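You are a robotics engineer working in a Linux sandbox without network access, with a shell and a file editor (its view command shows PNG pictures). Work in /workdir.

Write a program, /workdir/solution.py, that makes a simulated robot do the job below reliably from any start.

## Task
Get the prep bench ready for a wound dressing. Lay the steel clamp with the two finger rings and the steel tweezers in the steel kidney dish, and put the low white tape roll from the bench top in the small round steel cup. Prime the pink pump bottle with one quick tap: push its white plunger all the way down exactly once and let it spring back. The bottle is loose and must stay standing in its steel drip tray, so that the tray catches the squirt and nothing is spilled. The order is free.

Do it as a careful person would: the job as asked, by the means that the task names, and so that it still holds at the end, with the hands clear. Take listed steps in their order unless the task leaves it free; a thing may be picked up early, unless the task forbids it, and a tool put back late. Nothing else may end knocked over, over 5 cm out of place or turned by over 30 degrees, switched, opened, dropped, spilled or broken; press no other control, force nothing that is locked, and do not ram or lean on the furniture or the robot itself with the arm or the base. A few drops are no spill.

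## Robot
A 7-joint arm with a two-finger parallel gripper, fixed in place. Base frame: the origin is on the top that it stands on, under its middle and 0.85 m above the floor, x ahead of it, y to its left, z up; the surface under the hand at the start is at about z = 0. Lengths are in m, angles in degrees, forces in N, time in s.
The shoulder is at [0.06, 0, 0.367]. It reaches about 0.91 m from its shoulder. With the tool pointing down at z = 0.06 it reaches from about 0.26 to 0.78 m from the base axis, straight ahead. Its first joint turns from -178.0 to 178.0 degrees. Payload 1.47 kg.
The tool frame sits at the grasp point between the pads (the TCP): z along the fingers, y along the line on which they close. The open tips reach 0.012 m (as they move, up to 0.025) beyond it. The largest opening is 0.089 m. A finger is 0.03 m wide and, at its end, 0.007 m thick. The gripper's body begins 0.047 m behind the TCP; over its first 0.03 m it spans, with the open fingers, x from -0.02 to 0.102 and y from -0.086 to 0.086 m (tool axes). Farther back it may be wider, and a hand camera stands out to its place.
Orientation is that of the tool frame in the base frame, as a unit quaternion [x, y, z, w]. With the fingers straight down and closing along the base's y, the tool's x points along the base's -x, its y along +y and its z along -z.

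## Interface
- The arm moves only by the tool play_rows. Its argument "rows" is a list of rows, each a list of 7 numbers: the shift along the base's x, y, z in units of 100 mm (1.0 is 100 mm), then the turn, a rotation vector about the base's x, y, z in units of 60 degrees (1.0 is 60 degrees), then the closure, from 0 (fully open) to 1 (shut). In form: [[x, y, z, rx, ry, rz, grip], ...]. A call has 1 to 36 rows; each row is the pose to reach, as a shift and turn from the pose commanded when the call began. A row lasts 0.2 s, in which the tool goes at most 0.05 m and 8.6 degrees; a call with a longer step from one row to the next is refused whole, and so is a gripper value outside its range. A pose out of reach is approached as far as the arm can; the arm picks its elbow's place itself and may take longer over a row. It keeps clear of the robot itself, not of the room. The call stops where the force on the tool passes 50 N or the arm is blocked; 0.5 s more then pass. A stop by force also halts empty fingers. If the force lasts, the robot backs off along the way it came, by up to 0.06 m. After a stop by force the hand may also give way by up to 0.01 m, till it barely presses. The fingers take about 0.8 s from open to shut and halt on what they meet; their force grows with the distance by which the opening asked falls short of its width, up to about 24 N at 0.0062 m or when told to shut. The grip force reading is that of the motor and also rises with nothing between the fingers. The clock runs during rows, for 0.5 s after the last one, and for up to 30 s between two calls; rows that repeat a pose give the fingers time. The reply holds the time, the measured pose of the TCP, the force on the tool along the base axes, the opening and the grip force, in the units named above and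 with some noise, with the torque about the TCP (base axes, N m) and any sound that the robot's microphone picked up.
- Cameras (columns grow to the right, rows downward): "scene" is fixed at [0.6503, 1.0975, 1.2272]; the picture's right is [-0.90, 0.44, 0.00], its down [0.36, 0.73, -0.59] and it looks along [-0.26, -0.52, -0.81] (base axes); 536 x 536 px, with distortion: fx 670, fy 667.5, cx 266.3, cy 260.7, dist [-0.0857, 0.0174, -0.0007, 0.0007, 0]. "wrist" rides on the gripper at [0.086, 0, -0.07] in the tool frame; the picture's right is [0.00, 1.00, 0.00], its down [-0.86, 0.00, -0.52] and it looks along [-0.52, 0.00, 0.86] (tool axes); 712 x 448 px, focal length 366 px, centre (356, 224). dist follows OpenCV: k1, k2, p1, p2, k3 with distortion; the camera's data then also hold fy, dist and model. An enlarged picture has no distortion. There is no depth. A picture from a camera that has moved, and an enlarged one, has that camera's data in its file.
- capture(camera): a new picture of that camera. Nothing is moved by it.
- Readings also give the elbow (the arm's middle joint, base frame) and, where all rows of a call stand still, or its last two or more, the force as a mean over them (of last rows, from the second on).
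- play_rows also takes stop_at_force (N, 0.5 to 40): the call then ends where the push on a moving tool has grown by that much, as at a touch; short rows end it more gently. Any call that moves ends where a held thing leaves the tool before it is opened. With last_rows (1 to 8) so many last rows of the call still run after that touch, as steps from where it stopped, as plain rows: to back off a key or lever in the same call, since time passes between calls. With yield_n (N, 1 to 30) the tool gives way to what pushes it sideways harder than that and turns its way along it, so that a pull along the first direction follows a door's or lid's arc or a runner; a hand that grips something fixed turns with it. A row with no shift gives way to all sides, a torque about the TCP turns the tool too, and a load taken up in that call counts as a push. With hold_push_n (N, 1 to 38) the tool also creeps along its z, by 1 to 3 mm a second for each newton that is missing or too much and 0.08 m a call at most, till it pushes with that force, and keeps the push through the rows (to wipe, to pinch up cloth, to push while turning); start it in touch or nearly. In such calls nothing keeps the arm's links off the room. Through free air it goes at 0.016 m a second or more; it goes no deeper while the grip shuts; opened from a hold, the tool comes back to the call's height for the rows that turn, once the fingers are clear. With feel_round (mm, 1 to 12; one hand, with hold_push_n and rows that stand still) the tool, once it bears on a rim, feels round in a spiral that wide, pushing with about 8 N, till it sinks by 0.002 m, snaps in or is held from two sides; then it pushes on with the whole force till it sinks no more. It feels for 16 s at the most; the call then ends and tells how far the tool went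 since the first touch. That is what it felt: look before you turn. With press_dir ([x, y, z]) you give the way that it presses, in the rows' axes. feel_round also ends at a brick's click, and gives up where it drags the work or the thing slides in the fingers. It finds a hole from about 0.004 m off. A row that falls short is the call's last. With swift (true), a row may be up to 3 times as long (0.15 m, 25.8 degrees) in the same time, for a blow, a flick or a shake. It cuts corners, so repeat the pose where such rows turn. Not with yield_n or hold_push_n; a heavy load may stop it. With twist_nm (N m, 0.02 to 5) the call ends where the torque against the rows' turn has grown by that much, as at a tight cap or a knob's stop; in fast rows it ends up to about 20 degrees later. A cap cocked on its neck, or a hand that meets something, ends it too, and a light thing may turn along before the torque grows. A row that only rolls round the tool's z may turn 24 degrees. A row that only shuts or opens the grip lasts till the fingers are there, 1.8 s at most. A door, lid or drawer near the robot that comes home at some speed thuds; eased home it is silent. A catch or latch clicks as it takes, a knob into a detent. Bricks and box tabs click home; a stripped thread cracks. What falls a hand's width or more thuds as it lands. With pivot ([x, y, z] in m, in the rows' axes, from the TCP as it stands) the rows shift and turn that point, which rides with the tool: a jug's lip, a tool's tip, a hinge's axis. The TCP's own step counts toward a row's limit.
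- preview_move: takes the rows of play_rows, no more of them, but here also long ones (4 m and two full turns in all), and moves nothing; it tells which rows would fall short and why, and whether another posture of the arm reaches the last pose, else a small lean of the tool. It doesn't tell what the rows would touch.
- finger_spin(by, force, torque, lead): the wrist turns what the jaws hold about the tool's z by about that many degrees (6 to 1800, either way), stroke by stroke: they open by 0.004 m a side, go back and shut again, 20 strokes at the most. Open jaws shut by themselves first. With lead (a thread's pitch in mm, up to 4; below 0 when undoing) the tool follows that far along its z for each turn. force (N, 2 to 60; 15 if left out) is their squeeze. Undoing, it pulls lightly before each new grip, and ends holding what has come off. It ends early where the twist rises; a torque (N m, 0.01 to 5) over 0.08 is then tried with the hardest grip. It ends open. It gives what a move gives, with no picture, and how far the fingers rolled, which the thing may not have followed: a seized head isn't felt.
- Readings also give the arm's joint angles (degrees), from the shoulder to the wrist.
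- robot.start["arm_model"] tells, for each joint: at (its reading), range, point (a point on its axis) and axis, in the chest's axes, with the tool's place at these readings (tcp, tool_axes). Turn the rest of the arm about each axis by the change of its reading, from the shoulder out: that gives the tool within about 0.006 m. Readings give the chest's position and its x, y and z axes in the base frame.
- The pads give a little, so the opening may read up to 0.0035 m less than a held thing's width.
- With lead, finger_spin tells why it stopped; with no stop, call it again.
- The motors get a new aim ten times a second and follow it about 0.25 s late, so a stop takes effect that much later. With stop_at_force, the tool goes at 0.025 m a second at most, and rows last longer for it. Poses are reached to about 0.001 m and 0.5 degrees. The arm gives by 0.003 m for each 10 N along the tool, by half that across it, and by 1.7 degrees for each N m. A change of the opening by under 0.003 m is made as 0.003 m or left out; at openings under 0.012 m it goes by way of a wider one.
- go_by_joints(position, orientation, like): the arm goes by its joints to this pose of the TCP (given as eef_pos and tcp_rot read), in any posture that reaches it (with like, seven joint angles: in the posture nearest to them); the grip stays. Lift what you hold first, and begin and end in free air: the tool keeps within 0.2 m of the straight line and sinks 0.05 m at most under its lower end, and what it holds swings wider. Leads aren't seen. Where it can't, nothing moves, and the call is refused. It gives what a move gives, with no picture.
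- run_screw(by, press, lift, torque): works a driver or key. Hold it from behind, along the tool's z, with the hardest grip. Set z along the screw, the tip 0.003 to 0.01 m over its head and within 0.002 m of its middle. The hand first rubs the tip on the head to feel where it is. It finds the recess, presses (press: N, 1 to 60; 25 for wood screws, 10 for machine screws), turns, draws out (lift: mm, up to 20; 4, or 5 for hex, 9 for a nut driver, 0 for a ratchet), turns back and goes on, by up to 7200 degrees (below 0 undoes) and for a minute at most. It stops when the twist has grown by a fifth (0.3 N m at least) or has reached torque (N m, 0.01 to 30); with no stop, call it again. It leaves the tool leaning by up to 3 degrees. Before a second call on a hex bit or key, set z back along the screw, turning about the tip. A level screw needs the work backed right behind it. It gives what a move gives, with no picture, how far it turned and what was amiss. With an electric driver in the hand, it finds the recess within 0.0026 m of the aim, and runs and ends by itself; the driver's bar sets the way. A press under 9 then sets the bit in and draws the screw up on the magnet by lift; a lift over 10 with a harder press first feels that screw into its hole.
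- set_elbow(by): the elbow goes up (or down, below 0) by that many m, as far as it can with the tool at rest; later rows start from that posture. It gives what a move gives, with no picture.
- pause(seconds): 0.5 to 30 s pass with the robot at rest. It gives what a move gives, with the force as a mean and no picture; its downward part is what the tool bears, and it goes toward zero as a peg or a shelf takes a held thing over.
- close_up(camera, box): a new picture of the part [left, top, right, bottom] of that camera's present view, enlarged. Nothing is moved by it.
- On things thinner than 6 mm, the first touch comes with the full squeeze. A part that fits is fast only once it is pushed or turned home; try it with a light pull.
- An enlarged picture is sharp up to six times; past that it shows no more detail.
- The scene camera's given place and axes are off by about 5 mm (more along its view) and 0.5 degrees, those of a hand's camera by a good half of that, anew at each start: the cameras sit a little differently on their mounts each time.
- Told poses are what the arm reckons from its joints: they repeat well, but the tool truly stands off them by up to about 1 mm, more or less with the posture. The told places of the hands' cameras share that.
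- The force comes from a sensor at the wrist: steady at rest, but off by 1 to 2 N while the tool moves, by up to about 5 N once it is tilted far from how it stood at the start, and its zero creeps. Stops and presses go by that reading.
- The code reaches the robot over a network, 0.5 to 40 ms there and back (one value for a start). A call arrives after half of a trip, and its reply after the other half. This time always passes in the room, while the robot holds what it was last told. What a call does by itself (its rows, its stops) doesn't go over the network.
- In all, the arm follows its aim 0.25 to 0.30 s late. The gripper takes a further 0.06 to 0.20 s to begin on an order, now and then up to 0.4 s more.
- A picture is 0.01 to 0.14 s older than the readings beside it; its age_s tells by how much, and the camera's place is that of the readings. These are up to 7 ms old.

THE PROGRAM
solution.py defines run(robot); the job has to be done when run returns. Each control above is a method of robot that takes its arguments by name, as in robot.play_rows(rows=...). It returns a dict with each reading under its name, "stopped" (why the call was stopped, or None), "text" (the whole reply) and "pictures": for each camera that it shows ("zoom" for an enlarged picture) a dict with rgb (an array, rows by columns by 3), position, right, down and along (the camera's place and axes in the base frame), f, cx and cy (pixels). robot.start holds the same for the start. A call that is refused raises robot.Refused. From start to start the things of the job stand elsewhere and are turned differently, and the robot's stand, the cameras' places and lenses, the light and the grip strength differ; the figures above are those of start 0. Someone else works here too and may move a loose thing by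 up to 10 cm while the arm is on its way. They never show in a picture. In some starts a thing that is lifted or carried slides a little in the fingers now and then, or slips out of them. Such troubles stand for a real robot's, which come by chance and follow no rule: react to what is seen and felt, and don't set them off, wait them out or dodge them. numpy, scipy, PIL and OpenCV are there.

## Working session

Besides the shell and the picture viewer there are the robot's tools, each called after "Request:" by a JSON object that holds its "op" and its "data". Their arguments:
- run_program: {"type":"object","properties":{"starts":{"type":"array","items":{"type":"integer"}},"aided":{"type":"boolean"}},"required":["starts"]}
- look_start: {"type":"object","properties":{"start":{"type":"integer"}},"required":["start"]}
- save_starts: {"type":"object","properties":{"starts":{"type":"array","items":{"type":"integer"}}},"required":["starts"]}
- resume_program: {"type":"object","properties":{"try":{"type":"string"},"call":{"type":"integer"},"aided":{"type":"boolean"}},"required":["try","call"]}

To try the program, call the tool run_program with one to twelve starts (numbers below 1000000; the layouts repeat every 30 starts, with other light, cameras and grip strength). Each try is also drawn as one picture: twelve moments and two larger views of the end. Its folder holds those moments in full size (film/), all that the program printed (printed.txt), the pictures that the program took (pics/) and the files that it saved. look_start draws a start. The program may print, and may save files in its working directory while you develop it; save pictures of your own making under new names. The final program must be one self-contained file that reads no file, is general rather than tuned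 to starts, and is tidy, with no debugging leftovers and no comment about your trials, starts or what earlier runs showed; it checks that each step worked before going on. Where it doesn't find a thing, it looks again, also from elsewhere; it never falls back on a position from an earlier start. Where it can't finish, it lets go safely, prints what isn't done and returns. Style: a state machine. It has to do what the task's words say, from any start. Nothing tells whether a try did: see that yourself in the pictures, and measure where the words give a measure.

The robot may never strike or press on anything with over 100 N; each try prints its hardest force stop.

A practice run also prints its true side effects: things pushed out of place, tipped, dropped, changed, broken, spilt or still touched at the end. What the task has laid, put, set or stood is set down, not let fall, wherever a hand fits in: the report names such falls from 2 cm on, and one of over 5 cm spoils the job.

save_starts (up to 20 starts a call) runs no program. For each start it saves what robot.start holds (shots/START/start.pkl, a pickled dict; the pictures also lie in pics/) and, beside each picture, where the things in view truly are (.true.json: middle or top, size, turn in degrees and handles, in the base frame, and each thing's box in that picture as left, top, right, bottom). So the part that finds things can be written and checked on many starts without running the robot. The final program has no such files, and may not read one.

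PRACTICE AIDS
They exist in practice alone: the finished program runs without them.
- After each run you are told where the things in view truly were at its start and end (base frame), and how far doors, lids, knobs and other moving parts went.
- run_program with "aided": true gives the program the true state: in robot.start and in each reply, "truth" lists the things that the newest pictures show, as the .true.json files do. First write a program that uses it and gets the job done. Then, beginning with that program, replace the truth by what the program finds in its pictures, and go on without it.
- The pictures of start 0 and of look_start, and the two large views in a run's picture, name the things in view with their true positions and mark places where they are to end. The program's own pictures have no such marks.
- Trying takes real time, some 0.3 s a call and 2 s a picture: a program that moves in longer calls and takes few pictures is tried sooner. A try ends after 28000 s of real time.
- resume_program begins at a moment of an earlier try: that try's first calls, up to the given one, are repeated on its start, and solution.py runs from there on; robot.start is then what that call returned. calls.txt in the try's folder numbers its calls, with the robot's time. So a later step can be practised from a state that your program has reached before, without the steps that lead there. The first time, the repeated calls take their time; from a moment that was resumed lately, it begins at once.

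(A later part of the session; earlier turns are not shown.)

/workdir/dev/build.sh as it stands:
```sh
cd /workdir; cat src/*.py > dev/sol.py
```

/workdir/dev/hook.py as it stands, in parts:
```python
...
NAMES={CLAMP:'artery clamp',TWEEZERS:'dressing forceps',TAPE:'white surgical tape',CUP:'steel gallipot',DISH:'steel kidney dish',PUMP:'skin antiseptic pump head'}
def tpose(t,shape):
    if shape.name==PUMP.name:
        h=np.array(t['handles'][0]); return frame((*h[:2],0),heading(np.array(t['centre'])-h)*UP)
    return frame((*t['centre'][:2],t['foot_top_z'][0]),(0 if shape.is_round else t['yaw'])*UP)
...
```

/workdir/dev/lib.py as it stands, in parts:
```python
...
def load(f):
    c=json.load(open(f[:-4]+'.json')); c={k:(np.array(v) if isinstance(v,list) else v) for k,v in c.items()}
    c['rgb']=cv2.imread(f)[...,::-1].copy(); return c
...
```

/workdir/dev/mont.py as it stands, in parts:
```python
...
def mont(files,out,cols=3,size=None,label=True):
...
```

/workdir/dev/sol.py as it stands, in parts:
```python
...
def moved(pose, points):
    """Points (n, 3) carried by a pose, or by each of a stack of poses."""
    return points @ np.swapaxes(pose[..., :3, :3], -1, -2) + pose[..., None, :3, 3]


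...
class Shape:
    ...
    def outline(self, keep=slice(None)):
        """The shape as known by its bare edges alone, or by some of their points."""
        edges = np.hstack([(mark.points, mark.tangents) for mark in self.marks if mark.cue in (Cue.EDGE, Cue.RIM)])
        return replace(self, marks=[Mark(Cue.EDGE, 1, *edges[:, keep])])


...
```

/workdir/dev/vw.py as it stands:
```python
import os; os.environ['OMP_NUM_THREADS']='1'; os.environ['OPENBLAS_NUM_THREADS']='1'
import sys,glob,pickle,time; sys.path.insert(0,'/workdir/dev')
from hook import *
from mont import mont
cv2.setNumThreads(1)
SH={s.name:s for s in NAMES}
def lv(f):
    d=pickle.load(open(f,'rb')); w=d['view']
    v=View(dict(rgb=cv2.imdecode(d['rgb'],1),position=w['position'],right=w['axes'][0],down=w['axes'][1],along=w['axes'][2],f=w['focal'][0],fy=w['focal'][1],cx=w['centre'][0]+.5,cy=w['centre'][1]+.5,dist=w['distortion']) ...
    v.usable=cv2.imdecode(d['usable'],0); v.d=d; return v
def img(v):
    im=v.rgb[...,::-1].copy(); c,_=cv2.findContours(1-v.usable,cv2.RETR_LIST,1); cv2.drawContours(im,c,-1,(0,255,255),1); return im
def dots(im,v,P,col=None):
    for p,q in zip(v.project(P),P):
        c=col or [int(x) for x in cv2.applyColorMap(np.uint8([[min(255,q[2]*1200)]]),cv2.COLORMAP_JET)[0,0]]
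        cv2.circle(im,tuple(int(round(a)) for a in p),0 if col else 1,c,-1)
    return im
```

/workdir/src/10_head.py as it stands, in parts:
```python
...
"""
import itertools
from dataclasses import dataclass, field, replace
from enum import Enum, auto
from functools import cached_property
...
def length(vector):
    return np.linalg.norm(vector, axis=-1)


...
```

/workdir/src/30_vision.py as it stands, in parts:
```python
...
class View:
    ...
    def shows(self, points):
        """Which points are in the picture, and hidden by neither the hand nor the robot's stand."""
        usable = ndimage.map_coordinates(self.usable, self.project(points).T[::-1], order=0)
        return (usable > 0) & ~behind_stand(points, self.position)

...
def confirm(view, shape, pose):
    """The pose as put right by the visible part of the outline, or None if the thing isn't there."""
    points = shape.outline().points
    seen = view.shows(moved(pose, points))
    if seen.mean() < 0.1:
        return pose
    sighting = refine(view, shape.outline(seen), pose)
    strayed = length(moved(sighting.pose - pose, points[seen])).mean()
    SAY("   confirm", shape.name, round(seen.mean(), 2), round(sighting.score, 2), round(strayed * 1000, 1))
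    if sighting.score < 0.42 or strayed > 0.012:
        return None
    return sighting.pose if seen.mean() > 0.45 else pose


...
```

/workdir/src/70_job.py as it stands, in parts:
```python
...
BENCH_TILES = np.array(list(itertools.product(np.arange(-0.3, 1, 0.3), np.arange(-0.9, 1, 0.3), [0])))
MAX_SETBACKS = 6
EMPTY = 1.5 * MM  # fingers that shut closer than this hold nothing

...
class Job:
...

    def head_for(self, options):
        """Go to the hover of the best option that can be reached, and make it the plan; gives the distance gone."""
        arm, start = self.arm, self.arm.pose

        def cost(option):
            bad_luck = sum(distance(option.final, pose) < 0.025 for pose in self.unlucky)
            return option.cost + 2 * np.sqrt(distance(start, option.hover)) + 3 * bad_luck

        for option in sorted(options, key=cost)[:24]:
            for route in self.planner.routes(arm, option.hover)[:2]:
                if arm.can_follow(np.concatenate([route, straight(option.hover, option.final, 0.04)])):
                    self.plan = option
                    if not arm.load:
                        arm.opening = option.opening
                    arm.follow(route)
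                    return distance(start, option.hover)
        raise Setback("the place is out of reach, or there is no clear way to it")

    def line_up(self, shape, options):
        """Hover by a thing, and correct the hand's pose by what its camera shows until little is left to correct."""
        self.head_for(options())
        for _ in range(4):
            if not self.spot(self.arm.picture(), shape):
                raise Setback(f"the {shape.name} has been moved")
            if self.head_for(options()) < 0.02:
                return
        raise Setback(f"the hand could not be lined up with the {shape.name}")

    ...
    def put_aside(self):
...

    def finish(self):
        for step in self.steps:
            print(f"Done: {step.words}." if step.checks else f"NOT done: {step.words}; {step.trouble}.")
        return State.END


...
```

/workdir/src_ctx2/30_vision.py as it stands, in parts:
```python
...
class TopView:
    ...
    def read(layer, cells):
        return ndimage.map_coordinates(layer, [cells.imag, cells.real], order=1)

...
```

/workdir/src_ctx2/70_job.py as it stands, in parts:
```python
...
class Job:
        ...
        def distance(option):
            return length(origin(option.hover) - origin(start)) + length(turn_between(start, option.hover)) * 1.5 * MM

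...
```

View /workdir/start0/pics/000_scene.png

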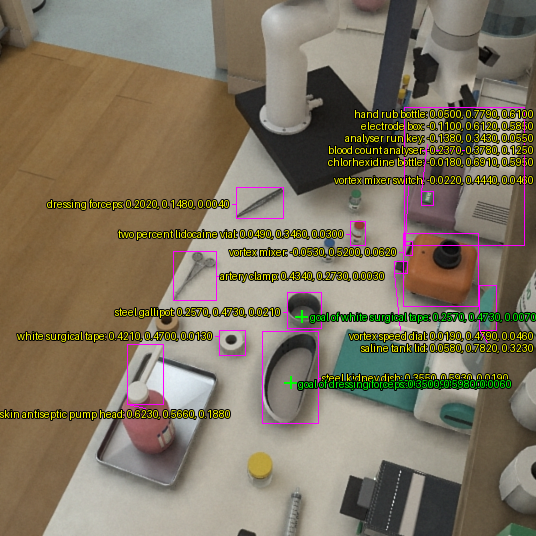

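```bash
cd /workdir; grep -n -v "^  close_up\|^  capture" runs/016_start42/log.txt | cut -c1-200 | sed -n 1,140p
```

```text
1:STATE survey tweezers
2:   survey pump bottle [[], [(0.65)]]
3:   note pump bottle [ 0.578 -0.564  0.   ] 137 err [-1.7  2.   0. ] 2 view 2
4:   survey kidney dish [[(0.66)], [(0.66)]]
5:   note kidney dish [ 0.605 -0.321  0.   ] 123 err [ 4.7 -7.8  0. ] 2 view 2
6:   survey steel cup [[(0.88)], [(0.84)]]
7:   note steel cup [ 0.48  -0.156  0.   ] 0 err [ 0.6 -4.6  0. ] 0 view 2
8:   survey white tape roll [[], [(0.89)]]
9:   note white tape roll [ 0.227 -0.277  0.   ] 0 err [-0.9  2.9  0. ] 0 view 2
10:   survey clamp [[], [(0.76)]]
11:   note clamp [ 0.21  -0.048  0.   ] 169 err [-1.6  3.   0. ] 0 view 2
12:   survey tweezers [[(0.94), (0.93), (0.45)], [(0.59), (0.59), (0.57)]]
13:   note tweezers [ 0.328 -0.323  0.   ] -103 err [-0.6 -8.4  0. ] 1 view 2
14:   cpu 128.3
15:STATE choose tweezers
16:STATE inspect tweezers
17:  set_elbow n=0 t=31.9 p=[0.3891, 0.0435, 0.4653] F=[-0.1, -0.1, -0.1] w=0.0888 q=[38, -31, -22, 120, -11, 89, -161]  SHORT
18:  preview would fall short: row 23, 24, 25, 26, 27, 28, 29, 30, 31, 32, 33, 34, 35, 36 (row 23: the arm would meet the robot's body; short by 0.009 m and 132.0 degrees; another posture of the arm r
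19:  preview would fall short: row 23, 24, 25, 26, 27, 28, 29, 30, 31, 32, 33, 34, 35, 36 (row 23: the arm would meet the robot's body; short by 0.009 m and 132.0 degrees; another posture of the arm r
20:  preview would fall short: row 23, 24, 25, 26, 27, 28, 29, 30, 31, 32, 33, 34, 35, 36 (row 23: joint 7 at its end (1 is at the shoulder); short by 0.007 m and 128.0 degrees; another posture of the
21:  preview would fall short: row 23, 24, 25, 26, 27, 28, 29, 30, 31, 32, 33, 34, 35, 36 (row 23: the arm would meet the robot's body; short by 0.008 m and 128.0 degrees; another posture of the arm r
22:  preview would fall short: row 25, 26, 27, 28, 29, 30, 31, 32, 33, 34, 35, 36 (row 25: joint 7 at its end (1 is at the shoulder); short by 0.012 m and 147.0 degrees; another posture of the arm rea
23:  preview would fall short: row 25, 26, 27, 28, 29, 30, 31, 32, 33, 34, 35, 36 (row 25: joint 7 at its end (1 is at the shoulder); short by 0.012 m and 147.0 degrees; another posture of the arm rea
24:  play_rows n=32 t=39.8 p=[0.5805, -0.3566, 0.3015] F=[0.2, 0.0, 0.1] w=0.0888 q=[-17, 43, -40, 69, 45, 86, -117]  
25:   spot kidney dish [(0.9)]
26:   note kidney dish [ 0.599 -0.312  0.   ] 121 err [-0.7  0.7  0. ] 0 view 3
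27:  play_rows n=1 t=42.1 p=[0.5732, -0.3266, 0.3032] F=[0.1, 0.2, -0.5] w=0.0888 q=[-9, 37, -44, 80, 44, 82, -118]  
28:  play_rows n=1 t=42.9 p=[0.5527, -0.3627, 0.3021] F=[0.7, 0.1, 0.1] w=0.0888 q=[-16, 40, -43, 75, 45, 85, -120]  
29:  set_elbow n=0 t=44.5 p=[0.5521, -0.3648, 0.3017] F=[0.2, -0.4, -0.1] w=0.0888 q=[-31, 34, -18, 76, 30, 79, -114]  SHORT
30:  play_rows n=14 t=48.0 p=[0.2998, -0.3469, 0.2875] F=[0.1, -0.3, 0.0] w=0.0888 q=[-36, -3, -28, 128, 20, 62, -115]  
31:   spot tweezers [(0.83)]
32:   note tweezers [ 0.327 -0.315  0.   ] -104 err [-2.1  0.1  0. ] 0 view 6
33:  play_rows n=1 t=49.4 p=[0.3022, -0.3182, 0.2859] F=[0.1, -0.3, -0.1] w=0.0888 q=[-35, -9, -26, 134, 18, 59, -111]  
34:  play_rows n=1 t=50.2 p=[0.2695, -0.3452, 0.2874] F=[-0.1, -0.7, 0.2] w=0.0888 q=[-37, -6, -30, 130, 18, 62, -117]  
35:   cpu 3.9
36:STATE approach tweezers
37:  play_rows n=10 t=53.9 p=[0.3248, -0.3225, 0.1003] F=[0.0, -0.2, 0.1] w=0.0397 q=[-33, 21, -19, 133, 26, 36, -150]  
38:   spot tweezers [(0.93)]
39:   note tweezers [ 0.328 -0.317  0.   ] -104 err [-0.7 -2.   0. ] 0 view 9
40:  play_rows n=2 t=56.1 p=[0.3263, -0.3234, 0.1] F=[-0.2, -0.1, -0.1] w=0.0397 q=[-33, 21, -19, 133, 25, 36, -149]  
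41:   cpu 2.0
42:   plan [ 0.33  -0.312  0.026] [76. 10. -0.] 5.8
43:STATE grasp tweezers
44:  play_rows n=25 t=61.0 p=[0.3308, -0.3117, 0.0268] F=[-0.2, -0.1, 0.5] w=0.0397 q=[-38, 33, -11, 131, 34, 26, -156] stopped in row 22: the force on the tool changed by as much as was asked; the co
45:   TOUCH 0.4
46:  play_rows n=1 t=61.8 p=[0.3306, -0.312, 0.029] F=[-0.2, 0.0, 0.0] w=0.0397 q=[-38, 32, -12, 131, 34, 26, -156]  
47:  play_rows n=1 t=63.2 p=[0.3306, -0.3119, 0.0289] F=[-0.1, -0.2, -0.1] w=0.0147 q=[-38, 32, -12, 131, 34, 26, -156]  
48:   WIDTH 0.0147
49:  play_rows n=5 t=64.7 p=[0.326, -0.3238, 0.0994] F=[-0.3, -0.1, -0.3] w=0.0147 q=[-35, 21, -18, 133, 25, 36, -149]  
50:STATE carry tweezers
51:  play_rows n=34 t=72.3 p=[0.6064, -0.3151, 0.1056] F=[-0.1, -0.1, -0.2] w=0.0147 q=[5, 53, -41, 95, 42, 40, 5]  
52:   TRUTH dressing forceps [0.329, -0.315, 0.004] -> [0.604, -0.313, 0.081] 121.0 0
53:   held [-2.4  1.  -2.2] -1 tilt 0 cz 1.8
54:   spot kidney dish []
55:   confirm kidney dish 0.59 0.93 3.1
56:   note kidney dish [ 0.602 -0.314  0.   ] 121 err [ 2.2 -0.6  0. ] 0 view 10
57:  play_rows n=2 t=74.7 p=[0.6093, -0.3149, 0.1057] F=[-0.2, -0.2, -0.2] w=0.0147 q=[6, 53, -41, 94, 42, 40, 7]  
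58:   cpu 1.6
59:   plan [ 0.609 -0.316  0.03 ] [-59.  10.  -0.] 5.7
60:STATE set_down tweezers
61:  play_rows n=27 t=79.7 p=[0.6095, -0.3163, 0.0317] F=[0.1, -0.4, 0.4] w=0.0147 q=[1, 61, -35, 90, 45, 34, 5] stopped in row 22: the force on the tool changed by as much as was asked; the commanded
62:   TOUCH 1.3
63:   TRUTH steel kidney dish [0.6, -0.313, 0.019] -> [0.603, -0.314, 0.019] 122.0 0
64:   TRUTH dressing forceps [0.604, -0.313, 0.081] -> [0.607, -0.314, 0.007] 121.0 0
65:   held [-2.3  1.  -2.3] 0 tilt 0 cz 1.7
66:   confirm kidney dish 0.45 0.79 3.9
67:  play_rows n=1 t=80.5 p=[0.6089, -0.3162, 0.0333] F=[-0.1, -0.4, -0.3] w=0.0147 q=[1, 61, -35, 90, 45, 34, 5]  
68:  play_rows n=1 t=82.0 p=[0.6089, -0.3162, 0.0334] F=[-0.2, -0.1, 0.1] w=0.0227 q=[1, 61, -35, 90, 45, 34, 5]  
69:  play_rows n=6 t=83.7 p=[0.6088, -0.3166, 0.1084] F=[-0.1, -0.1, -0.2] w=0.0227 q=[4, 52, -40, 94, 40, 40, 7]  
70:STATE check tweezers
71:  set_elbow n=0 t=85.0 p=[0.6089, -0.3166, 0.1084] F=[0.0, -0.4, 0.1] w=0.0227 q=[-12, 45, -20, 96, 15, 34, 21]  SHORT
72:  play_rows n=12 t=88.1 p=[0.579, -0.283, 0.3021] F=[0.0, 0.1, 0.2] w=0.0888 q=[4, 16, -32, 110, -4, 40, 38]  
73:   spot kidney dish [(0.91)]
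74:   note kidney dish [ 0.605 -0.313  0.   ] 122 err [1.8 1.3 0. ] 0 view 12
75:   lies_in tweezers [((0.88), 0)]
76:   cpu 2.1
77:STATE choose tweezers
78:STATE inspect clamp
79:  set_elbow n=0 t=90.8 p=[0.5791, -0.2831, 0.302] F=[0.1, 0.0, 0.1] w=0.0888 q=[4, 16, -32, 110, -4, 40, 38]  SHORT
80:  play_rows n=2 t=92.2 p=[0.5817, -0.2821, 0.3017] F=[-0.3, 0.0, 0.0] w=0.0888 q=[4, 16, -32, 110, -4, 40, 38]  
81:   spot kidney dish [(0.91)]
82:   note kidney dish [ 0.605 -0.313  0.   ] 122 err [1.9 1.2 0. ] 0 view 13
83:  play_rows n=1 t=94.5 p=[0.5738, -0.2536, 0.3024] F=[-0.2, -0.3, 0.1] w=0.0888 q=[8, 12, -32, 114, -8, 40, 43]  
84:  play_rows n=1 t=95.2 p=[0.5528, -0.2894, 0.3021] F=[0.0, -0.2, 0.3] w=0.0888 q=[4, 12, -33, 115, -6, 39, 36]  
85:  set_elbow n=0 t=96.6 p=[0.5533, -0.2903, 0.3026] F=[-0.1, 0.0, -0.1] w=0.0888 q=[4, 12, -33, 115, -6, 39, 36]  SHORT
86:  play_rows n=20 t=101.4 p=[0.2546, -0.0261, 0.2863] F=[0.0, -0.1, -0.1] w=0.0888 q=[5, -42, 2, 158, -11, 80, 146]  
87:   spot clamp [(0.71)]
88:   note clamp [ 0.215 -0.053  0.   ] 170 err [ 2.8 -2.   0. ] 1 view 16
89:  play_rows n=1 t=103.0 p=[0.2417, 0.0013, 0.2869] F=[0.0, 0.0, -0.2] w=0.0888 q=[8, -44, 4, 159, -8, 82, 150]  
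90:  play_rows n=1 t=103.9 p=[0.2274, -0.0393, 0.2855] F=[0.0, 0.1, -0.1] w=0.0888 q=[4, -50, 0, 162, -12, 84, 144]  
91:   cpu 3.8
92:STATE approach clamp
93:  play_rows n=34 t=112.3 p=[0.2212, -0.0539, 0.0943] F=[0.2, -0.1, -0.1] w=0.0336 q=[60, 8, -72, 163, 8, 45, -11]  
94:   spot clamp [(0.51)]
95:   note clamp [ 0.215 -0.051  0.   ] 170 err [ 2.9 -0.1  0. ] 1 view 19
96:  play_rows n=2 t=114.5 p=[0.221, -0.0522, 0.0933] F=[-0.2, -0.2, -0.3] w=0.0336 q=[59, 9, -70, 163, 10, 45, -12]  
97:   cpu 1.8
98:   plan [ 0.184 -0.045  0.029] [-10. -30.  -0.] 11.9
99:STATE grasp clamp
100:  play_rows n=25 t=119.6 p=[0.1847, -0.0456, 0.0289] F=[0.1, -0.2, 1.1] w=0.0336 q=[36, 26, -37, 164, 40, 32, -33] stopped in row 23: the force on the tool changed by as much as was asked; the com
101:   TOUCH 0.1
102:  play_rows n=1 t=120.3 p=[0.1849, -0.0455, 0.0302] F=[-0.1, -0.1, -0.3] w=0.0336 q=[36, 26, -38, 164, 40, 32, -33]  
103:  play_rows n=1 t=121.7 p=[0.1848, -0.0455, 0.0301] F=[0.0, -0.2, -0.1] w=0.0157 q=[36, 26, -38, 164, 40, 32, -33]  
104:   WIDTH 0.0157
105:  play_rows n=5 t=123.2 p=[0.2205, -0.0527, 0.0948] F=[-0.1, 0.1, -0.5] w=0.0157 q=[58, 7, -70, 163, 7, 45, -10]  
106:STATE carry clamp
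107:  play_rows n=34 t=130.8 p=[0.6203, -0.3533, 0.1077] F=[-0.2, 0.1, 0.0] w=0.0157 q=[-12, 46, -21, 103, -18, 9, -125]  
108:   TRUTH artery clamp [0.212, -0.051, 0.003] -> [0.607, -0.328, 0.08] -63.0 1
109:   held [ 2.7  0.1 -1.9] -1 tilt 1 cz 1.1
110:   spot kidney dish []
111:   note kidney dish [ 0.605 -0.313  0.   ] 122 err [1.9 1.2 0. ] 0 view 20
112:  play_rows n=2 t=133.7 p=[0.6191, -0.3527, 0.1074] F=[-0.1, 0.2, 0.1] w=0.0157 q=[-12, 46, -21, 104, -18, 9, -125]  
113:   cpu 2.1
114:   plan [ 0.62  -0.353  0.033] [118. -30.   0.] 9.5
115:STATE set_down clamp
116:  play_rows n=27 t=137.7 p=[0.6201, -0.3542, 0.0415] F=[-0.4, 0.3, 1.2] w=0.0157 q=[-11, 56, -23, 99, -15, 4, -123] stopped in row 17: the force on the tool changed by as much as was asked; the co
117:   TOUCH 8.7
118:   TRUTH artery clamp [0.607, -0.328, 0.08] -> [0.607, -0.329, 0.014] -63.0 0
119:   TRUTH dressing forceps [0.607, -0.314, 0.007] -> [0.61, -0.314, 0.007] 122.0 0
120:   held [ 2.7  0.4 -1.6] -1 tilt 0 cz 1.4
121:   confirm kidney dish 0.42 0.5 25.4
122:SETBACK set_down clamp the kidney dish has been moved
123:STATE recover clamp
124:  play_rows n=1 t=138.5 p=[0.6191, -0.3541, 0.0417] F=[0.1, 0.2, 0.9] w=0.0157 q=[-11, 56, -23, 100, -15, 3, -123]  
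125:  play_rows n=4 t=139.9 p=[0.6194, -0.3539, 0.1008] F=[0.1, 0.3, 0.2] w=0.0157 q=[-11, 47, -22, 103, -17, 8, -125]  
126:STATE choose clamp
127:STATE inspect clamp
128:  set_elbow n=0 t=141.0 p=[0.6197, -0.3544, 0.1012] F=[0.0, 0.3, 0.2] w=0.0157 q=[-18, 45, -15, 102, -34, 11, -112]  SHORT
129:  play_rows n=16 t=145.1 p=[0.4172, -0.3472, 0.3015] F=[0.2, 0.1, -0.5] w=0.0157 q=[-48, 19, -3, 96, 14, 81, -144]  
130:   TRUTH artery clamp [0.607, -0.329, 0.014] -> [0.417, -0.308, 0.306] -92.0 50
131:   held [ 43.7  -0.5 -33.1] -2 tilt 50 cz -0.7
132:   spot kidney dish [(0.46)]
133:   note kidney dish [ 0.607 -0.318  0.   ] 123 err [ 2.4 -2.6  0. ] 1 view 22
134:  play_rows n=1 t=147.6 p=[0.4101, -0.3195, 0.3037] F=[0.3, -0.1, 0.0] w=0.0157 q=[-47, 14, -2, 103, 14, 79, -144]  
135:   TRUTH artery clamp [0.417, -0.308, 0.306] -> [0.41, -0.28, 0.308] -91.0 51
136:   held [ 44.3  -0.2 -33.3] -2 tilt 51 cz -1.4
137:  play_rows n=1 t=148.4 p=[0.3897, -0.3552, 0.3013] F=[0.3, 0.3, -0.7] w=0.0157 q=[-49, 17, -4, 99, 13, 81, -147]  
138:   TRUTH artery clamp [0.41, -0.28, 0.308] -> [0.39, -0.316, 0.305] -92.0 50
139:   held [ 43.7   0.1 -32.9] -3 tilt 50 cz -1.7
140:   cpu 2.7
```

```bash
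cd /workdir; grep -n -v "^  close_up\|^  capture" runs/016_start42/log.txt | cut -c1-170 | sed -n 141,260p | grep -v "play_rows\|set_elbow\|cpu"; ls runs/016_start42/views | tr '\n' ' '; cat dev/mont.py
```

```text
141:STATE carry clamp
143:   TRUTH artery clamp [0.39, -0.316, 0.305] -> [0.609, -0.334, 0.08] -63.0 0
144:   held [ 2.3  0.2 -1.9] -1 tilt 0 cz 1.2
145:   spot kidney dish []
146:   note kidney dish [ 0.607 -0.318  0.   ] 123 err [ 2.4 -2.6  0. ] 1 view 25
149:   plan [ 0.622 -0.358  0.033] [119. -30.   0.] 9.5
150:STATE set_down clamp
152:   TOUCH 8.8
153:   TRUTH artery clamp [0.609, -0.334, 0.08] -> [0.609, -0.334, 0.014] -62.0 0
154:   TRUTH steel kidney dish [0.605, -0.315, 0.019] -> [0.608, -0.318, 0.019] 124.0 0
155:   TRUTH dressing forceps [0.61, -0.314, 0.007] -> [0.612, -0.317, 0.007] 123.0 0
156:   held [ 3.1 -0.8 -1.8] -1 tilt 0 cz 1.2
157:   confirm kidney dish 0.42 0.51 15.6
158:SETBACK set_down clamp the kidney dish has been moved
159:STATE recover clamp
162:STATE choose clamp
163:STATE inspect clamp
166:   TRUTH artery clamp [0.609, -0.334, 0.014] -> [0.42, -0.313, 0.306] -92.0 50
167:   held [ 44.1  -0.2 -32.8] -2 tilt 50 cz -0.9
168:   spot kidney dish [(0.46)]
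169:   note kidney dish [ 0.61 -0.32  0.  ] 125 err [ 2.2 -2.3  0. ] 1 view 27
171:   TRUTH artery clamp [0.42, -0.313, 0.306] -> [0.413, -0.284, 0.306] -92.0 50
172:   held [ 43.2   0.4 -32.9] -2 tilt 50 cz -1.2
174:   TRUTH artery clamp [0.413, -0.284, 0.306] -> [0.392, -0.321, 0.308] -92.0 50
175:   held [ 44.4   0.3 -32.4] -2 tilt 50 cz -0.8
177:STATE carry clamp
179:   TRUTH artery clamp [0.392, -0.321, 0.308] -> [0.612, -0.336, 0.079] -60.0 10
180:   held [  5.5  -0.2 -12.9] -1 tilt 10 cz 0.4
181:   spot kidney dish []
182:   confirm kidney dish 0.22 0.9 0.5
183:   note kidney dish [ 0.61 -0.32  0.  ] 125 err [ 2.2 -2.3  0. ] 1 view 30
186:   plan [ 0.629 -0.364  0.027] [121. -20.   0.] 14.0
187:STATE set_down clamp
189:   TOUCH 13.0
190:   TRUTH artery clamp [0.612, -0.336, 0.079] -> [0.612, -0.336, 0.018] -60.0 10
191:   TRUTH steel kidney dish [0.608, -0.318, 0.019] -> [0.612, -0.322, 0.019] 126.0 0
192:   TRUTH dressing forceps [0.612, -0.317, 0.007] -> [0.615, -0.32, 0.007] 126.0 0
193:   held [  5.    0.  -13.4] -1 tilt 10 cz 0.9
194:   confirm kidney dish 0.43 0.5 14.9
195:SETBACK set_down clamp the kidney dish has been moved
196:STATE recover clamp
199:STATE choose clamp
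200:STATE put_aside clamp
204:   note clamp [ 0.429 -0.264  0.   ] 120 err [-182.8   71.6   -3. ] -180 view 31
208:STATE choose clamp
209:STATE inspect white tape roll
212:   TRUTH artery clamp [0.612, -0.336, 0.018] -> [0.427, -0.262, 0.003] 120.0 0
213:   spot steel cup [(0.97)]
214:   note steel cup [ 0.48  -0.149  0.   ] 0 err [1.2 2.  0. ] 0 view 32
219:   spot white tape roll [(0.95)]
220:   note white tape roll [ 0.23  -0.281  0.   ] 0 err [ 2.5 -1.2  0. ] 0 view 35
224:STATE approach white tape roll
226:   spot white tape roll [(0.94)]
227:   note white tape roll [ 0.229 -0.281  0.   ] 0 err [ 1.  -1.3  0. ] 0 view 38
229:   plan [ 0.229 -0.281  0.039] [-180.   -0.   -0.] 1.4
230:STATE grasp white tape roll
232:   TOUCH -inf
234:   WIDTH 0.0445
236:STATE carry white tape roll
238:   TRUTH white surgical tape [0.228, -0.28, 0.013] -> [0.481, -0.149, 0.114] 10.0 0
239:   held [-0.3 -0.6 -0.3]  tilt 0 cz 11.7
240:   spot steel cup []
241:   confirm steel cup 0.61 0.97 2.7
242:   note steel cup [ 0.479 -0.151  0.   ] 0 err [ 0.  -0.5  0. ] 0 view 39
244:   plan [ 0.479 -0.151  0.066] [-150.    0.   -0.] 0.0
245:STATE set_down white tape roll
247:   TOUCH -inf
248:   TRUTH white surgical tape [0.481, -0.149, 0.114] -> [0.478, -0.152, 0.04] 10.0 0
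249:   held [-1.1 -0.3 -0.9]  tilt 0 cz 12.1
250:   confirm steel cup 0.1 0.95 0.2
254:STATE check white tape roll
256:   TRUTH white surgical tape [0.478, -0.152, 0.04] -> [0.479, -0.151, 0.017] 13.0 0
257:   spot steel cup [(0.79)]
258:   note steel cup [ 0.481 -0.15   0.   ] 0 err [1.5 1.3 0. ] 0 view 41
259:   lies_in white tape roll [((0.96), 0)]
260:STATE choose white tape roll
001_survey.pkl 002_survey.pkl 003_inspect.pkl 004_inspect.pkl 005_inspect.pkl 006_inspect.pkl 007_inspect.pkl 008_inspect.pkl 009_approach.pkl 010_carry.pkl 011_set_down.pkl 012_check.pkl 013_inspect.pkl 014_inspect.pkl 015_inspect.pkl 016_inspect.pkl 017_inspect.pkl 018_inspect.pkl 019_approach.pkl 020_carry.pkl 021_set_down.pkl 022_inspect.pkl 023_inspect.pkl 024_inspect.pkl 025_carry.pkl 026_set_down.pkl 027_inspect.pkl 028_inspect.pkl 029_inspect.pkl 030_carry.pkl 031_set_down.pkl 032_inspect.pkl 033_inspect.pkl 034_inspect.pkl 035_inspect.pkl 036_inspect.pkl 037_inspect.pkl 038_approach.pkl 039_carry.pkl 040_set_down.pkl 041_check.pkl 042_inspect.pkl 043_inspect.pkl 044_inspect.pkl 045_aim.pkl 046_aim.pkl 047_check_pump.pkl 048_inspect.pkl 049_inspect.pkl 050_inspect.pkl 051_inspect.pkl 052_inspect.pkl 053_inspect.pkl 054_approach.pkl 055_carry.pkl 056_set_down.pkl 057_check.pkl 058_check.pkl 059_check.pkl 060_check_pump.pkl 061_check.pkl import cv2,numpy as np,sys
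def mont(files,out,cols=3,size=None,label=True):
    ims=[cv2.imread(f) if isinstance(f,str) else f for f in files]
    if size: ims=[cv2.resize(i,(size,int(i.shape[0]*size/i.shape[1])),interpolation=cv2.INTER_AREA) for i in ims]
    H=max(i.shape[0] for i in ims);W=max(i.shape[1] for i in ims)
    o=[]
    for f,i in zip(files,ims):
        if i.ndim==2: i=cv2.cvtColor(i,cv2.COLOR_GRAY2BGR)
        c=np.zeros((H,W,3),np.uint8);c[:i.shape[0],:i.shape[1]]=i
        if label and isinstance(f,str): cv2.putText(c,'/'.join(f.split('/')[-3::2]),(4,14),0,0.45,(0,255,255),1)
        o.append(c)
    while len(o)%cols:o.append(o[0]*0)
    cv2.imwrite(out,np.vstack([np.hstack(o[k:k+cols]) for k in range(0,len(o),cols)]))
if __name__=='__main__':
    mont(sys.argv[4:],sys.argv[1],int(sys.argv[2]),int(sys.argv[3]) or None)
```

```bash
cd /workdir; sh dev/build.sh; cat > dev/show.py <<'E'
from vw import *
import sys
ims=[]
for f in sys.argv[2:]:
    v=lv(f); im=img(v)
    for s,n in NAMES.items():
        if n in v.d['fresh'] and sys.argv[1]=='t': dots(im,v,moved(tpose(v.d['truth'][n],s),s.outline().points),(0,255,0))
    cv2.putText(im,f.split('/')[1]+' '+f.split('/')[-1],(4,14),0,0.5,(0,255,255),1); ims.append(im)
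mont(ims,'/workdir/dev/a.png',2)
E
python3 dev/show.py t runs/016_start42/views/0{11,20,21,26}_*.pkl
```

```text
(no output)
```

View /workdir/dev/a.png

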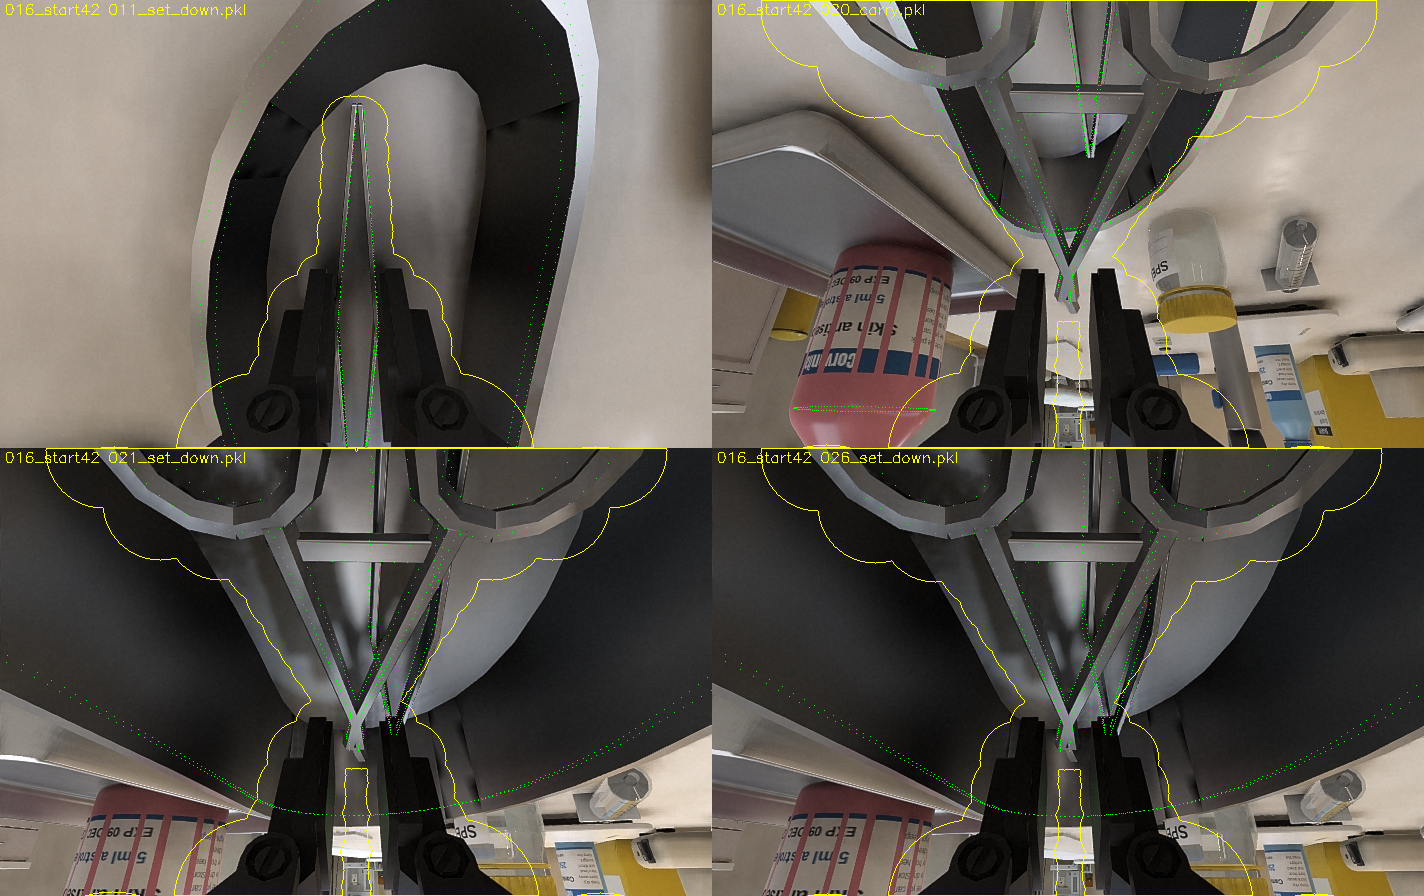

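```bash
cd /workdir; grep -v "^  close_up\|^  capture\|cpu\|set_elbow" runs/016_start16/log.txt | cut -c1-150 | awk '/STATE inspect clamp/{f=1} f' | sed -n 1,85p
```

```text
STATE inspect clamp
  play_rows n=2 t=83.5 p=[0.3409, 0.5209, 0.3015] F=[-0.2, 0.1, 0.0] w=0.0887 q=[50, 12, 12, 113, -4, 35, 3]  
   spot kidney dish [(0.92)]
   note kidney dish [0.354 0.555 0.   ] -104 err [ 3.6 -0.2  0. ] 0 view 13
  play_rows n=1 t=85.6 p=[0.3113, 0.5108, 0.3029] F=[-0.3, 0.2, 0.5] w=0.0887 q=[52, 8, 13, 119, -4, 33, 6]  
  play_rows n=1 t=86.4 p=[0.349, 0.4922, 0.3016] F=[0.1, 0.7, -0.2] w=0.0887 q=[48, 8, 12, 118, -2, 34, -1]  
  play_rows n=16 t=90.7 p=[0.3393, 0.206, 0.3453] F=[0.0, 0.1, 0.1] w=0.0887 q=[33, -8, -1, 122, 6, 86, 16]  
   spot clamp [(0.83)]
   note clamp [0.114 0.148 0.   ] 114 err [ 2.3 -3.3  0. ] 1 view 16
  play_rows n=1 t=92.1 p=[0.3117, 0.1942, 0.3452] F=[-0.2, -0.4, 0.1] w=0.0887 q=[33, -14, 0, 127, 6, 86, 17]  
  play_rows n=1 t=92.9 p=[0.3532, 0.1783, 0.3458] F=[-0.2, -0.2, 0.3] w=0.0887 q=[31, -8, -3, 121, 4, 87, 12]  
STATE approach clamp
  play_rows n=16 t=97.3 p=[0.1855, 0.1008, 0.0873] F=[0.6, -0.2, 0.7] w=0.0 q=[28, 9, -3, 160, 18, 49, 5]  
   spot clamp [(0.77)]
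   note clamp [0.113 0.149 0.   ] 114 err [ 0.6 -2.1  0. ] 1 view 19
  play_rows n=2 t=99.2 p=[0.1914, 0.1019, 0.0821] F=[-0.1, -0.3, 0.2] w=0.0 q=[32, 15, -8, 154, 19, 54, 3]  
   plan [0.141 0.099 0.028] [  4. -43.   0.] 26.4
STATE rake clamp
  play_rows n=25 t=103.5 p=[0.1414, 0.099, 0.034] F=[0.6, -0.7, 2.4] w=0.0 q=[32, 24, -2, 159, 29, 40, -3] stopped in row 19: the force on the tool ch
   TOUCH 5.8
  play_rows n=24 t=108.8 p=[0.2108, 0.1038, 0.0336] F=[-1.5, 0.3, 5.2] w=0.0 q=[30, 28, -6, 148, 21, 48, -2]  
  play_rows n=1 t=109.6 p=[0.2108, 0.1033, 0.0452] F=[-0.2, 0.1, -0.1] w=0.0 q=[30, 26, -7, 148, 20, 50, -1]  
  play_rows n=3 t=110.7 p=[0.2517, 0.1067, 0.0895] F=[-0.1, -0.3, 0.3] w=0.0 q=[30, 20, -9, 143, 16, 61, 2]  
STATE choose clamp
STATE inspect clamp
  play_rows n=24 t=116.3 p=[0.3267, 0.5338, 0.3013] F=[-0.1, -0.4, 0.1] w=0.0887 q=[56, 15, 12, 108, -21, 43, 49]  
   TRUTH artery clamp [0.112, 0.151, 0.003] -> [0.17, 0.156, 0.003] 114.0 0
   spot kidney dish [(0.93)]
   note kidney dish [0.353 0.553 0.   ] -104 err [ 3.3 -1.6  0. ] 0 view 20
  play_rows n=1 t=118.8 p=[0.2972, 0.5242, 0.3024] F=[-0.2, 0.0, 0.1] w=0.0887 q=[57, 12, 13, 112, -22, 42, 52]  
  play_rows n=1 t=119.8 p=[0.336, 0.5054, 0.3021] F=[0.0, -0.1, 0.0] w=0.0887 q=[53, 11, 11, 114, -20, 40, 46]  
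  play_rows n=16 t=124.3 p=[0.2663, 0.148, 0.3277] F=[0.0, 0.1, 0.2] w=0.0887 q=[45, -37, -11, 148, -2, 77, 31]  
   spot clamp [(0.83)]
   note clamp [0.172 0.153 0.   ] 115 err [ 2.4 -3.1  0. ] 1 view 23
  play_rows n=1 t=125.7 p=[0.2383, 0.1431, 0.3275] F=[-0.2, -0.5, 0.0] w=0.0887 q=[45, -43, -9, 151, -1, 80, 34]  
  play_rows n=1 t=126.5 p=[0.2728, 0.1189, 0.3279] F=[-0.1, -0.2, 0.2] w=0.0887 q=[44, -39, -15, 148, -4, 80, 28]  
STATE approach clamp
  play_rows n=16 t=131.2 p=[0.2159, 0.1011, 0.0865] F=[0.0, 0.0, 0.1] w=0.0449 q=[43, 7, -34, 164, 48, 47, 8]  
   spot clamp [(0.69)]
   note clamp [0.169 0.153 0.   ] 115 err [-1.2 -3.4  0. ] 1 view 26
  play_rows n=18 t=136.4 p=[0.2256, 0.1186, 0.0939] F=[-0.1, -0.3, 0.0] w=0.0 q=[56, 8, -22, 156, 10, 47, -1]  
   spot clamp [(0.84)]
   note clamp [0.171 0.154 0.   ] 114 err [ 1.3 -1.6  0. ] 0 view 27
  play_rows n=18 t=141.5 p=[0.2142, 0.1032, 0.0865] F=[-0.1, -0.2, 0.5] w=0.0449 q=[43, 7, -34, 165, 49, 46, 8]  
   spot clamp [(0.68)]
   note clamp [0.169 0.152 0.   ] 115 err [-0.6 -4.1  0. ] 1 view 28
  play_rows n=18 t=146.7 p=[0.2264, 0.1177, 0.0943] F=[0.0, -0.3, 0.3] w=0.0 q=[61, 8, -27, 156, 10, 48, -1]  
   spot clamp [(0.84)]
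   note clamp [0.172 0.155 0.   ] 114 err [ 1.7 -1.   0. ] 0 view 29
  play_rows n=18 t=151.8 p=[0.2144, 0.1036, 0.0861] F=[0.0, -0.1, 0.5] w=0.0444 q=[43, 7, -35, 165, 50, 47, 7]  
SETBACK approach clamp the hand could not be lined up with the clamp
   plan [0.183 0.137 0.028] [-46. -38.  -0.] 29.2
STATE recover clamp
  play_rows n=4 t=153.2 p=[0.24, 0.0762, 0.1339] F=[-0.3, -0.4, -0.5] w=0.0444 q=[38, -6, -41, 163, 27, 54, 21]  
STATE choose clamp
STATE inspect clamp
  play_rows n=26 t=160.0 p=[0.3209, 0.5519, 0.3027] F=[0.2, -0.4, 0.2] w=0.0887 q=[72, 23, -2, 94, -21, 58, 80]  
   spot kidney dish [(0.93)]
   note kidney dish [0.352 0.552 0.   ] -104 err [ 2.4 -2.8  0. ] 0 view 30
  play_rows n=1 t=162.5 p=[0.2913, 0.5414, 0.3018] F=[-0.1, -0.1, 0.4] w=0.0887 q=[74, 19, -1, 100, -22, 56, 83]  
  play_rows n=1 t=164.1 p=[0.3283, 0.5233, 0.3024] F=[-0.1, -0.3, -0.1] w=0.0887 q=[71, 18, -2, 101, -22, 54, 79]  
  play_rows n=18 t=169.8 p=[0.1676, 0.1741, 0.2858] F=[0.2, 0.0, 0.1] w=0.0887 q=[67, -40, 4, 157, -10, 79, 143]  
   spot clamp [(0.79)]
   note clamp [0.168 0.153 0.   ] 115 err [-1.6 -3.3  0. ] 1 view 33
  play_rows n=1 t=171.3 p=[0.1369, 0.1682, 0.2869] F=[0.4, -0.1, 0.4] w=0.0887 q=[70, -44, 7, 158, -6, 82, 147]  
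  play_rows n=1 t=172.1 p=[0.1711, 0.1448, 0.2861] F=[0.4, -0.5, 0.1] w=0.0887 q=[66, -47, 3, 161, -11, 82, 141]  
STATE approach clamp
  play_rows n=28 t=179.1 p=[0.2255, 0.118, 0.0942] F=[-0.1, -0.4, 0.9] w=0.0 q=[126, -43, -105, 153, -45, 62, 42]  
   spot clamp [(0.84)]
   note clamp [0.171 0.155 0.   ] 114 err [ 1. -1.  0.] 0 view 36
  play_rows n=2 t=181.0 p=[0.2271, 0.1194, 0.093] F=[-0.1, -0.1, -0.1] w=0.0 q=[127, -42, -105, 153, -45, 62, 43]  
   plan [0.193 0.104 0.029] [ 24. -30.  -0.] 15.2
STATE rake clamp
  play_rows n=25 t=185.2 p=[0.1926, 0.104, 0.0345] F=[0.6, -0.2, 2.1] w=0.0 q=[136, -46, -123, 156, -58, 52, 50] stopped in row 19: the force on the t
   TOUCH 5.7
  play_rows n=24 t=190.6 p=[0.257, 0.1328, 0.0345] F=[-0.2, -0.5, 1.1] w=0.0 q=[142, -51, -122, 143, -53, 58, 46]  
  play_rows n=1 t=191.3 p=[0.2569, 0.1326, 0.0461] F=[-0.2, -0.1, 0.4] w=0.0 q=[140, -50, -120, 144, -52, 59, 45]  
  play_rows n=3 t=192.5 p=[0.2845, 0.1455, 0.0988] F=[0.0, -0.4, 0.6] w=0.0 q=[136, -46, -110, 141, -43, 67, 41]  
STATE choose clamp
STATE inspect white tape roll
  play_rows n=14 t=198.1 p=[0.1633, 0.4296, 0.3037] F=[0.2, -0.3, 0.2] w=0.0887 q=[107, -15, -25, 140, -29, 41, 57]  
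   TRUTH artery clamp [0.17, 0.156, 0.003] -> [0.207, 0.175, 0.003] 115.0 0
   spot steel cup [(0.97)]
   note steel cup [0.212 0.442 0.   ] 0 err [ 3.7 -0.9  0. ] 0 view 37
  play_rows n=1 t=199.1 p=[0.136, 0.4145, 0.3041] F=[0.4, -0.2, 0.3] w=0.0887 q=[109, -19, -24, 143, -31, 43, 62]  
```

```bash
cd /workdir; python3 - <<'E'
import re
p='src/30_vision.py'; s=open(p).read()
s=s.replace('''    """The pose as put right by the visible part of the outline, or None if the thing isn't there."""
    points = shape.outline().points
    seen = view.shows(moved(pose, points))
''','''    """The pose as put right by the part of the outline that is seen from above, or None if the thing isn't there."""
    points = shape.outline().points
    rays = view.position - moved(pose, points)
    seen = view.shows(moved(pose, points)) & (rays[:, 2] > 0.4 * length(rays))
''')
open(p,'w').write(s)
p='src/70_job.py'; s=open(p).read()
s=s.replace('''    def head_for(self, options):
        """Go to the hover of the best option that can be reached, and make it the plan; gives the distance gone."""
        arm, start = self.arm, self.arm.pose

        def cost(option):
            bad_luck = sum(distance(option.final, pose) < 0.025 for pose in self.unlucky)
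            return option.cost + 2 * np.sqrt(distance(start, option.hover)) + 3 * bad_luck
''','''    def head_for(self, options, cost_of_change=0):
        """Go to the hover of the best option that can be reached, and make it the plan; gives the distance gone."""
        arm, start = self.arm, self.arm.pose

        def cost(option):
            way = distance(start, option.hover)
            bad_luck = sum(distance(option.final, pose) < 0.025 for pose in self.unlucky)
            return option.cost + 2 * np.sqrt(way) + cost_of_change * (way > CLOSE) + 3 * bad_luck
''')
s=s.replace("if self.head_for(options()) < 0.02:","if self.head_for(options(), cost_of_change=20) <= CLOSE:")
s=s.replace("MAX_SETBACKS = 6\n","MAX_SETBACKS = 9\nCLOSE = 0.02      # a correction of the hand's pose by less than this needs no second look\n")
s=s.replace('''    def finish(self):
''','''    def finish(self):
        if self.arm.load:
            with suppress(Setback, self.robot.Refused):
                self.put_aside()
''')
open(p,'w').write(s)
p='src/10_head.py'; s=open(p).read()
s=s.replace("import itertools\nfrom dataclasses import dataclass, field, replace","import itertools\nfrom contextlib import suppress\nfrom dataclasses import dataclass, replace")
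open(p,'w').write(s)
E
sh dev/build.sh; ls shots; python3 - <<'E'
import json,glob,numpy as np
for st in (7,15):
    T={}
    for f in glob.glob(f'/workdir/shots/{st}/pics/*.true.json'):
        d=json.load(open(f)); d=d['things'] if isinstance(d,dict) else d
        for t in d: T[t['name']]=t
    print(st)
    for n in ['artery clamp','dressing forceps','white surgical tape','steel gallipot','steel kidney dish','skin antiseptic pump head']:
        t=T.get(n); 
        if t: print('  ',n,t['centre'],t.get('yaw'),round(np.hypot(t['centre'][0]-.06,t['centre'][1]),3),t.get('handles'))
E
```

```text
0
1
10
11
12
13
14
15
16
17
18
19
2
3
4
5
6
7
8
9
7
   artery clamp [0.729, 0.844, 0.003] -103.0 1.077 None
   dressing forceps [0.567, 0.566, 0.004] 74.0 0.76 None
   white surgical tape [0.567, 0.721, 0.013] 19.0 0.881 None
   steel gallipot [0.693, 0.461, 0.021] 114.0 0.783 None
   steel kidney dish [0.531, 0.405, 0.019] 128.0 0.621 None
   skin antiseptic pump head [0.296, 0.353, 0.188] None 0.425 [[0.283, 0.339, 0.198]]
15
   artery clamp [0.816, 0.82, 0.003] 172.0 1.115 None
   dressing forceps [0.738, 0.765, 0.004] 143.0 1.022 None
   white surgical tape [0.657, 0.709, 0.013] 155.0 0.927 None
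   steel gallipot [0.774, 0.45, 0.021] 167.0 0.844 None
   steel kidney dish [0.531, 0.446, 0.019] -73.0 0.649 None
   skin antiseptic pump head [0.296, 0.353, 0.188] None 0.425 [[0.283, 0.339, 0.198]]
```

```bash
cd /workdir; python3 dev/mont.py dev/a.png 2 0 shots/7/pics/*scene.png shots/15/pics/*scene.png
```

```text
(no output)
```

View /workdir/dev/a.png

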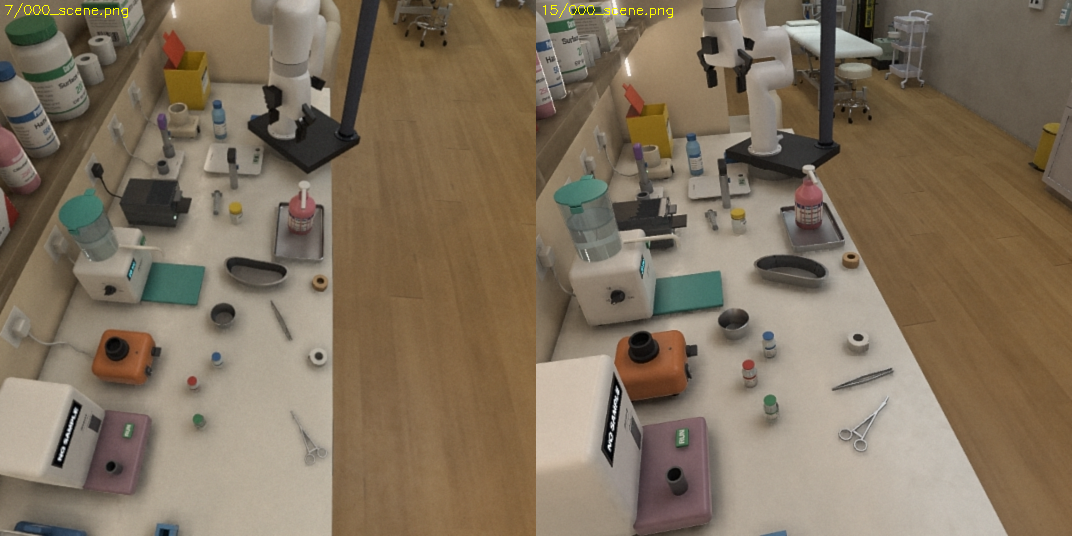

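```bash
cd /workdir; sh dev/build.sh; timeout 550 python3 dev/fake.py 7 3 2>&1 | tail -20 | cut -c1-220
```

```text
7 grasps 1 t=226 Done: lay the tweezers in the kidney dish.|NOT done: lay the clamp in the kidney dish; the place is out of reach, or there is no clear way to it.|NOT done: put the white tape roll in the steel cup; the p
3 grasps 3 t=154 Done: lay the tweezers in the kidney dish.|Done: lay the clamp in the kidney dish.|Done: put the white tape roll in the steel cup.|Done: prime the pump bottle.
```

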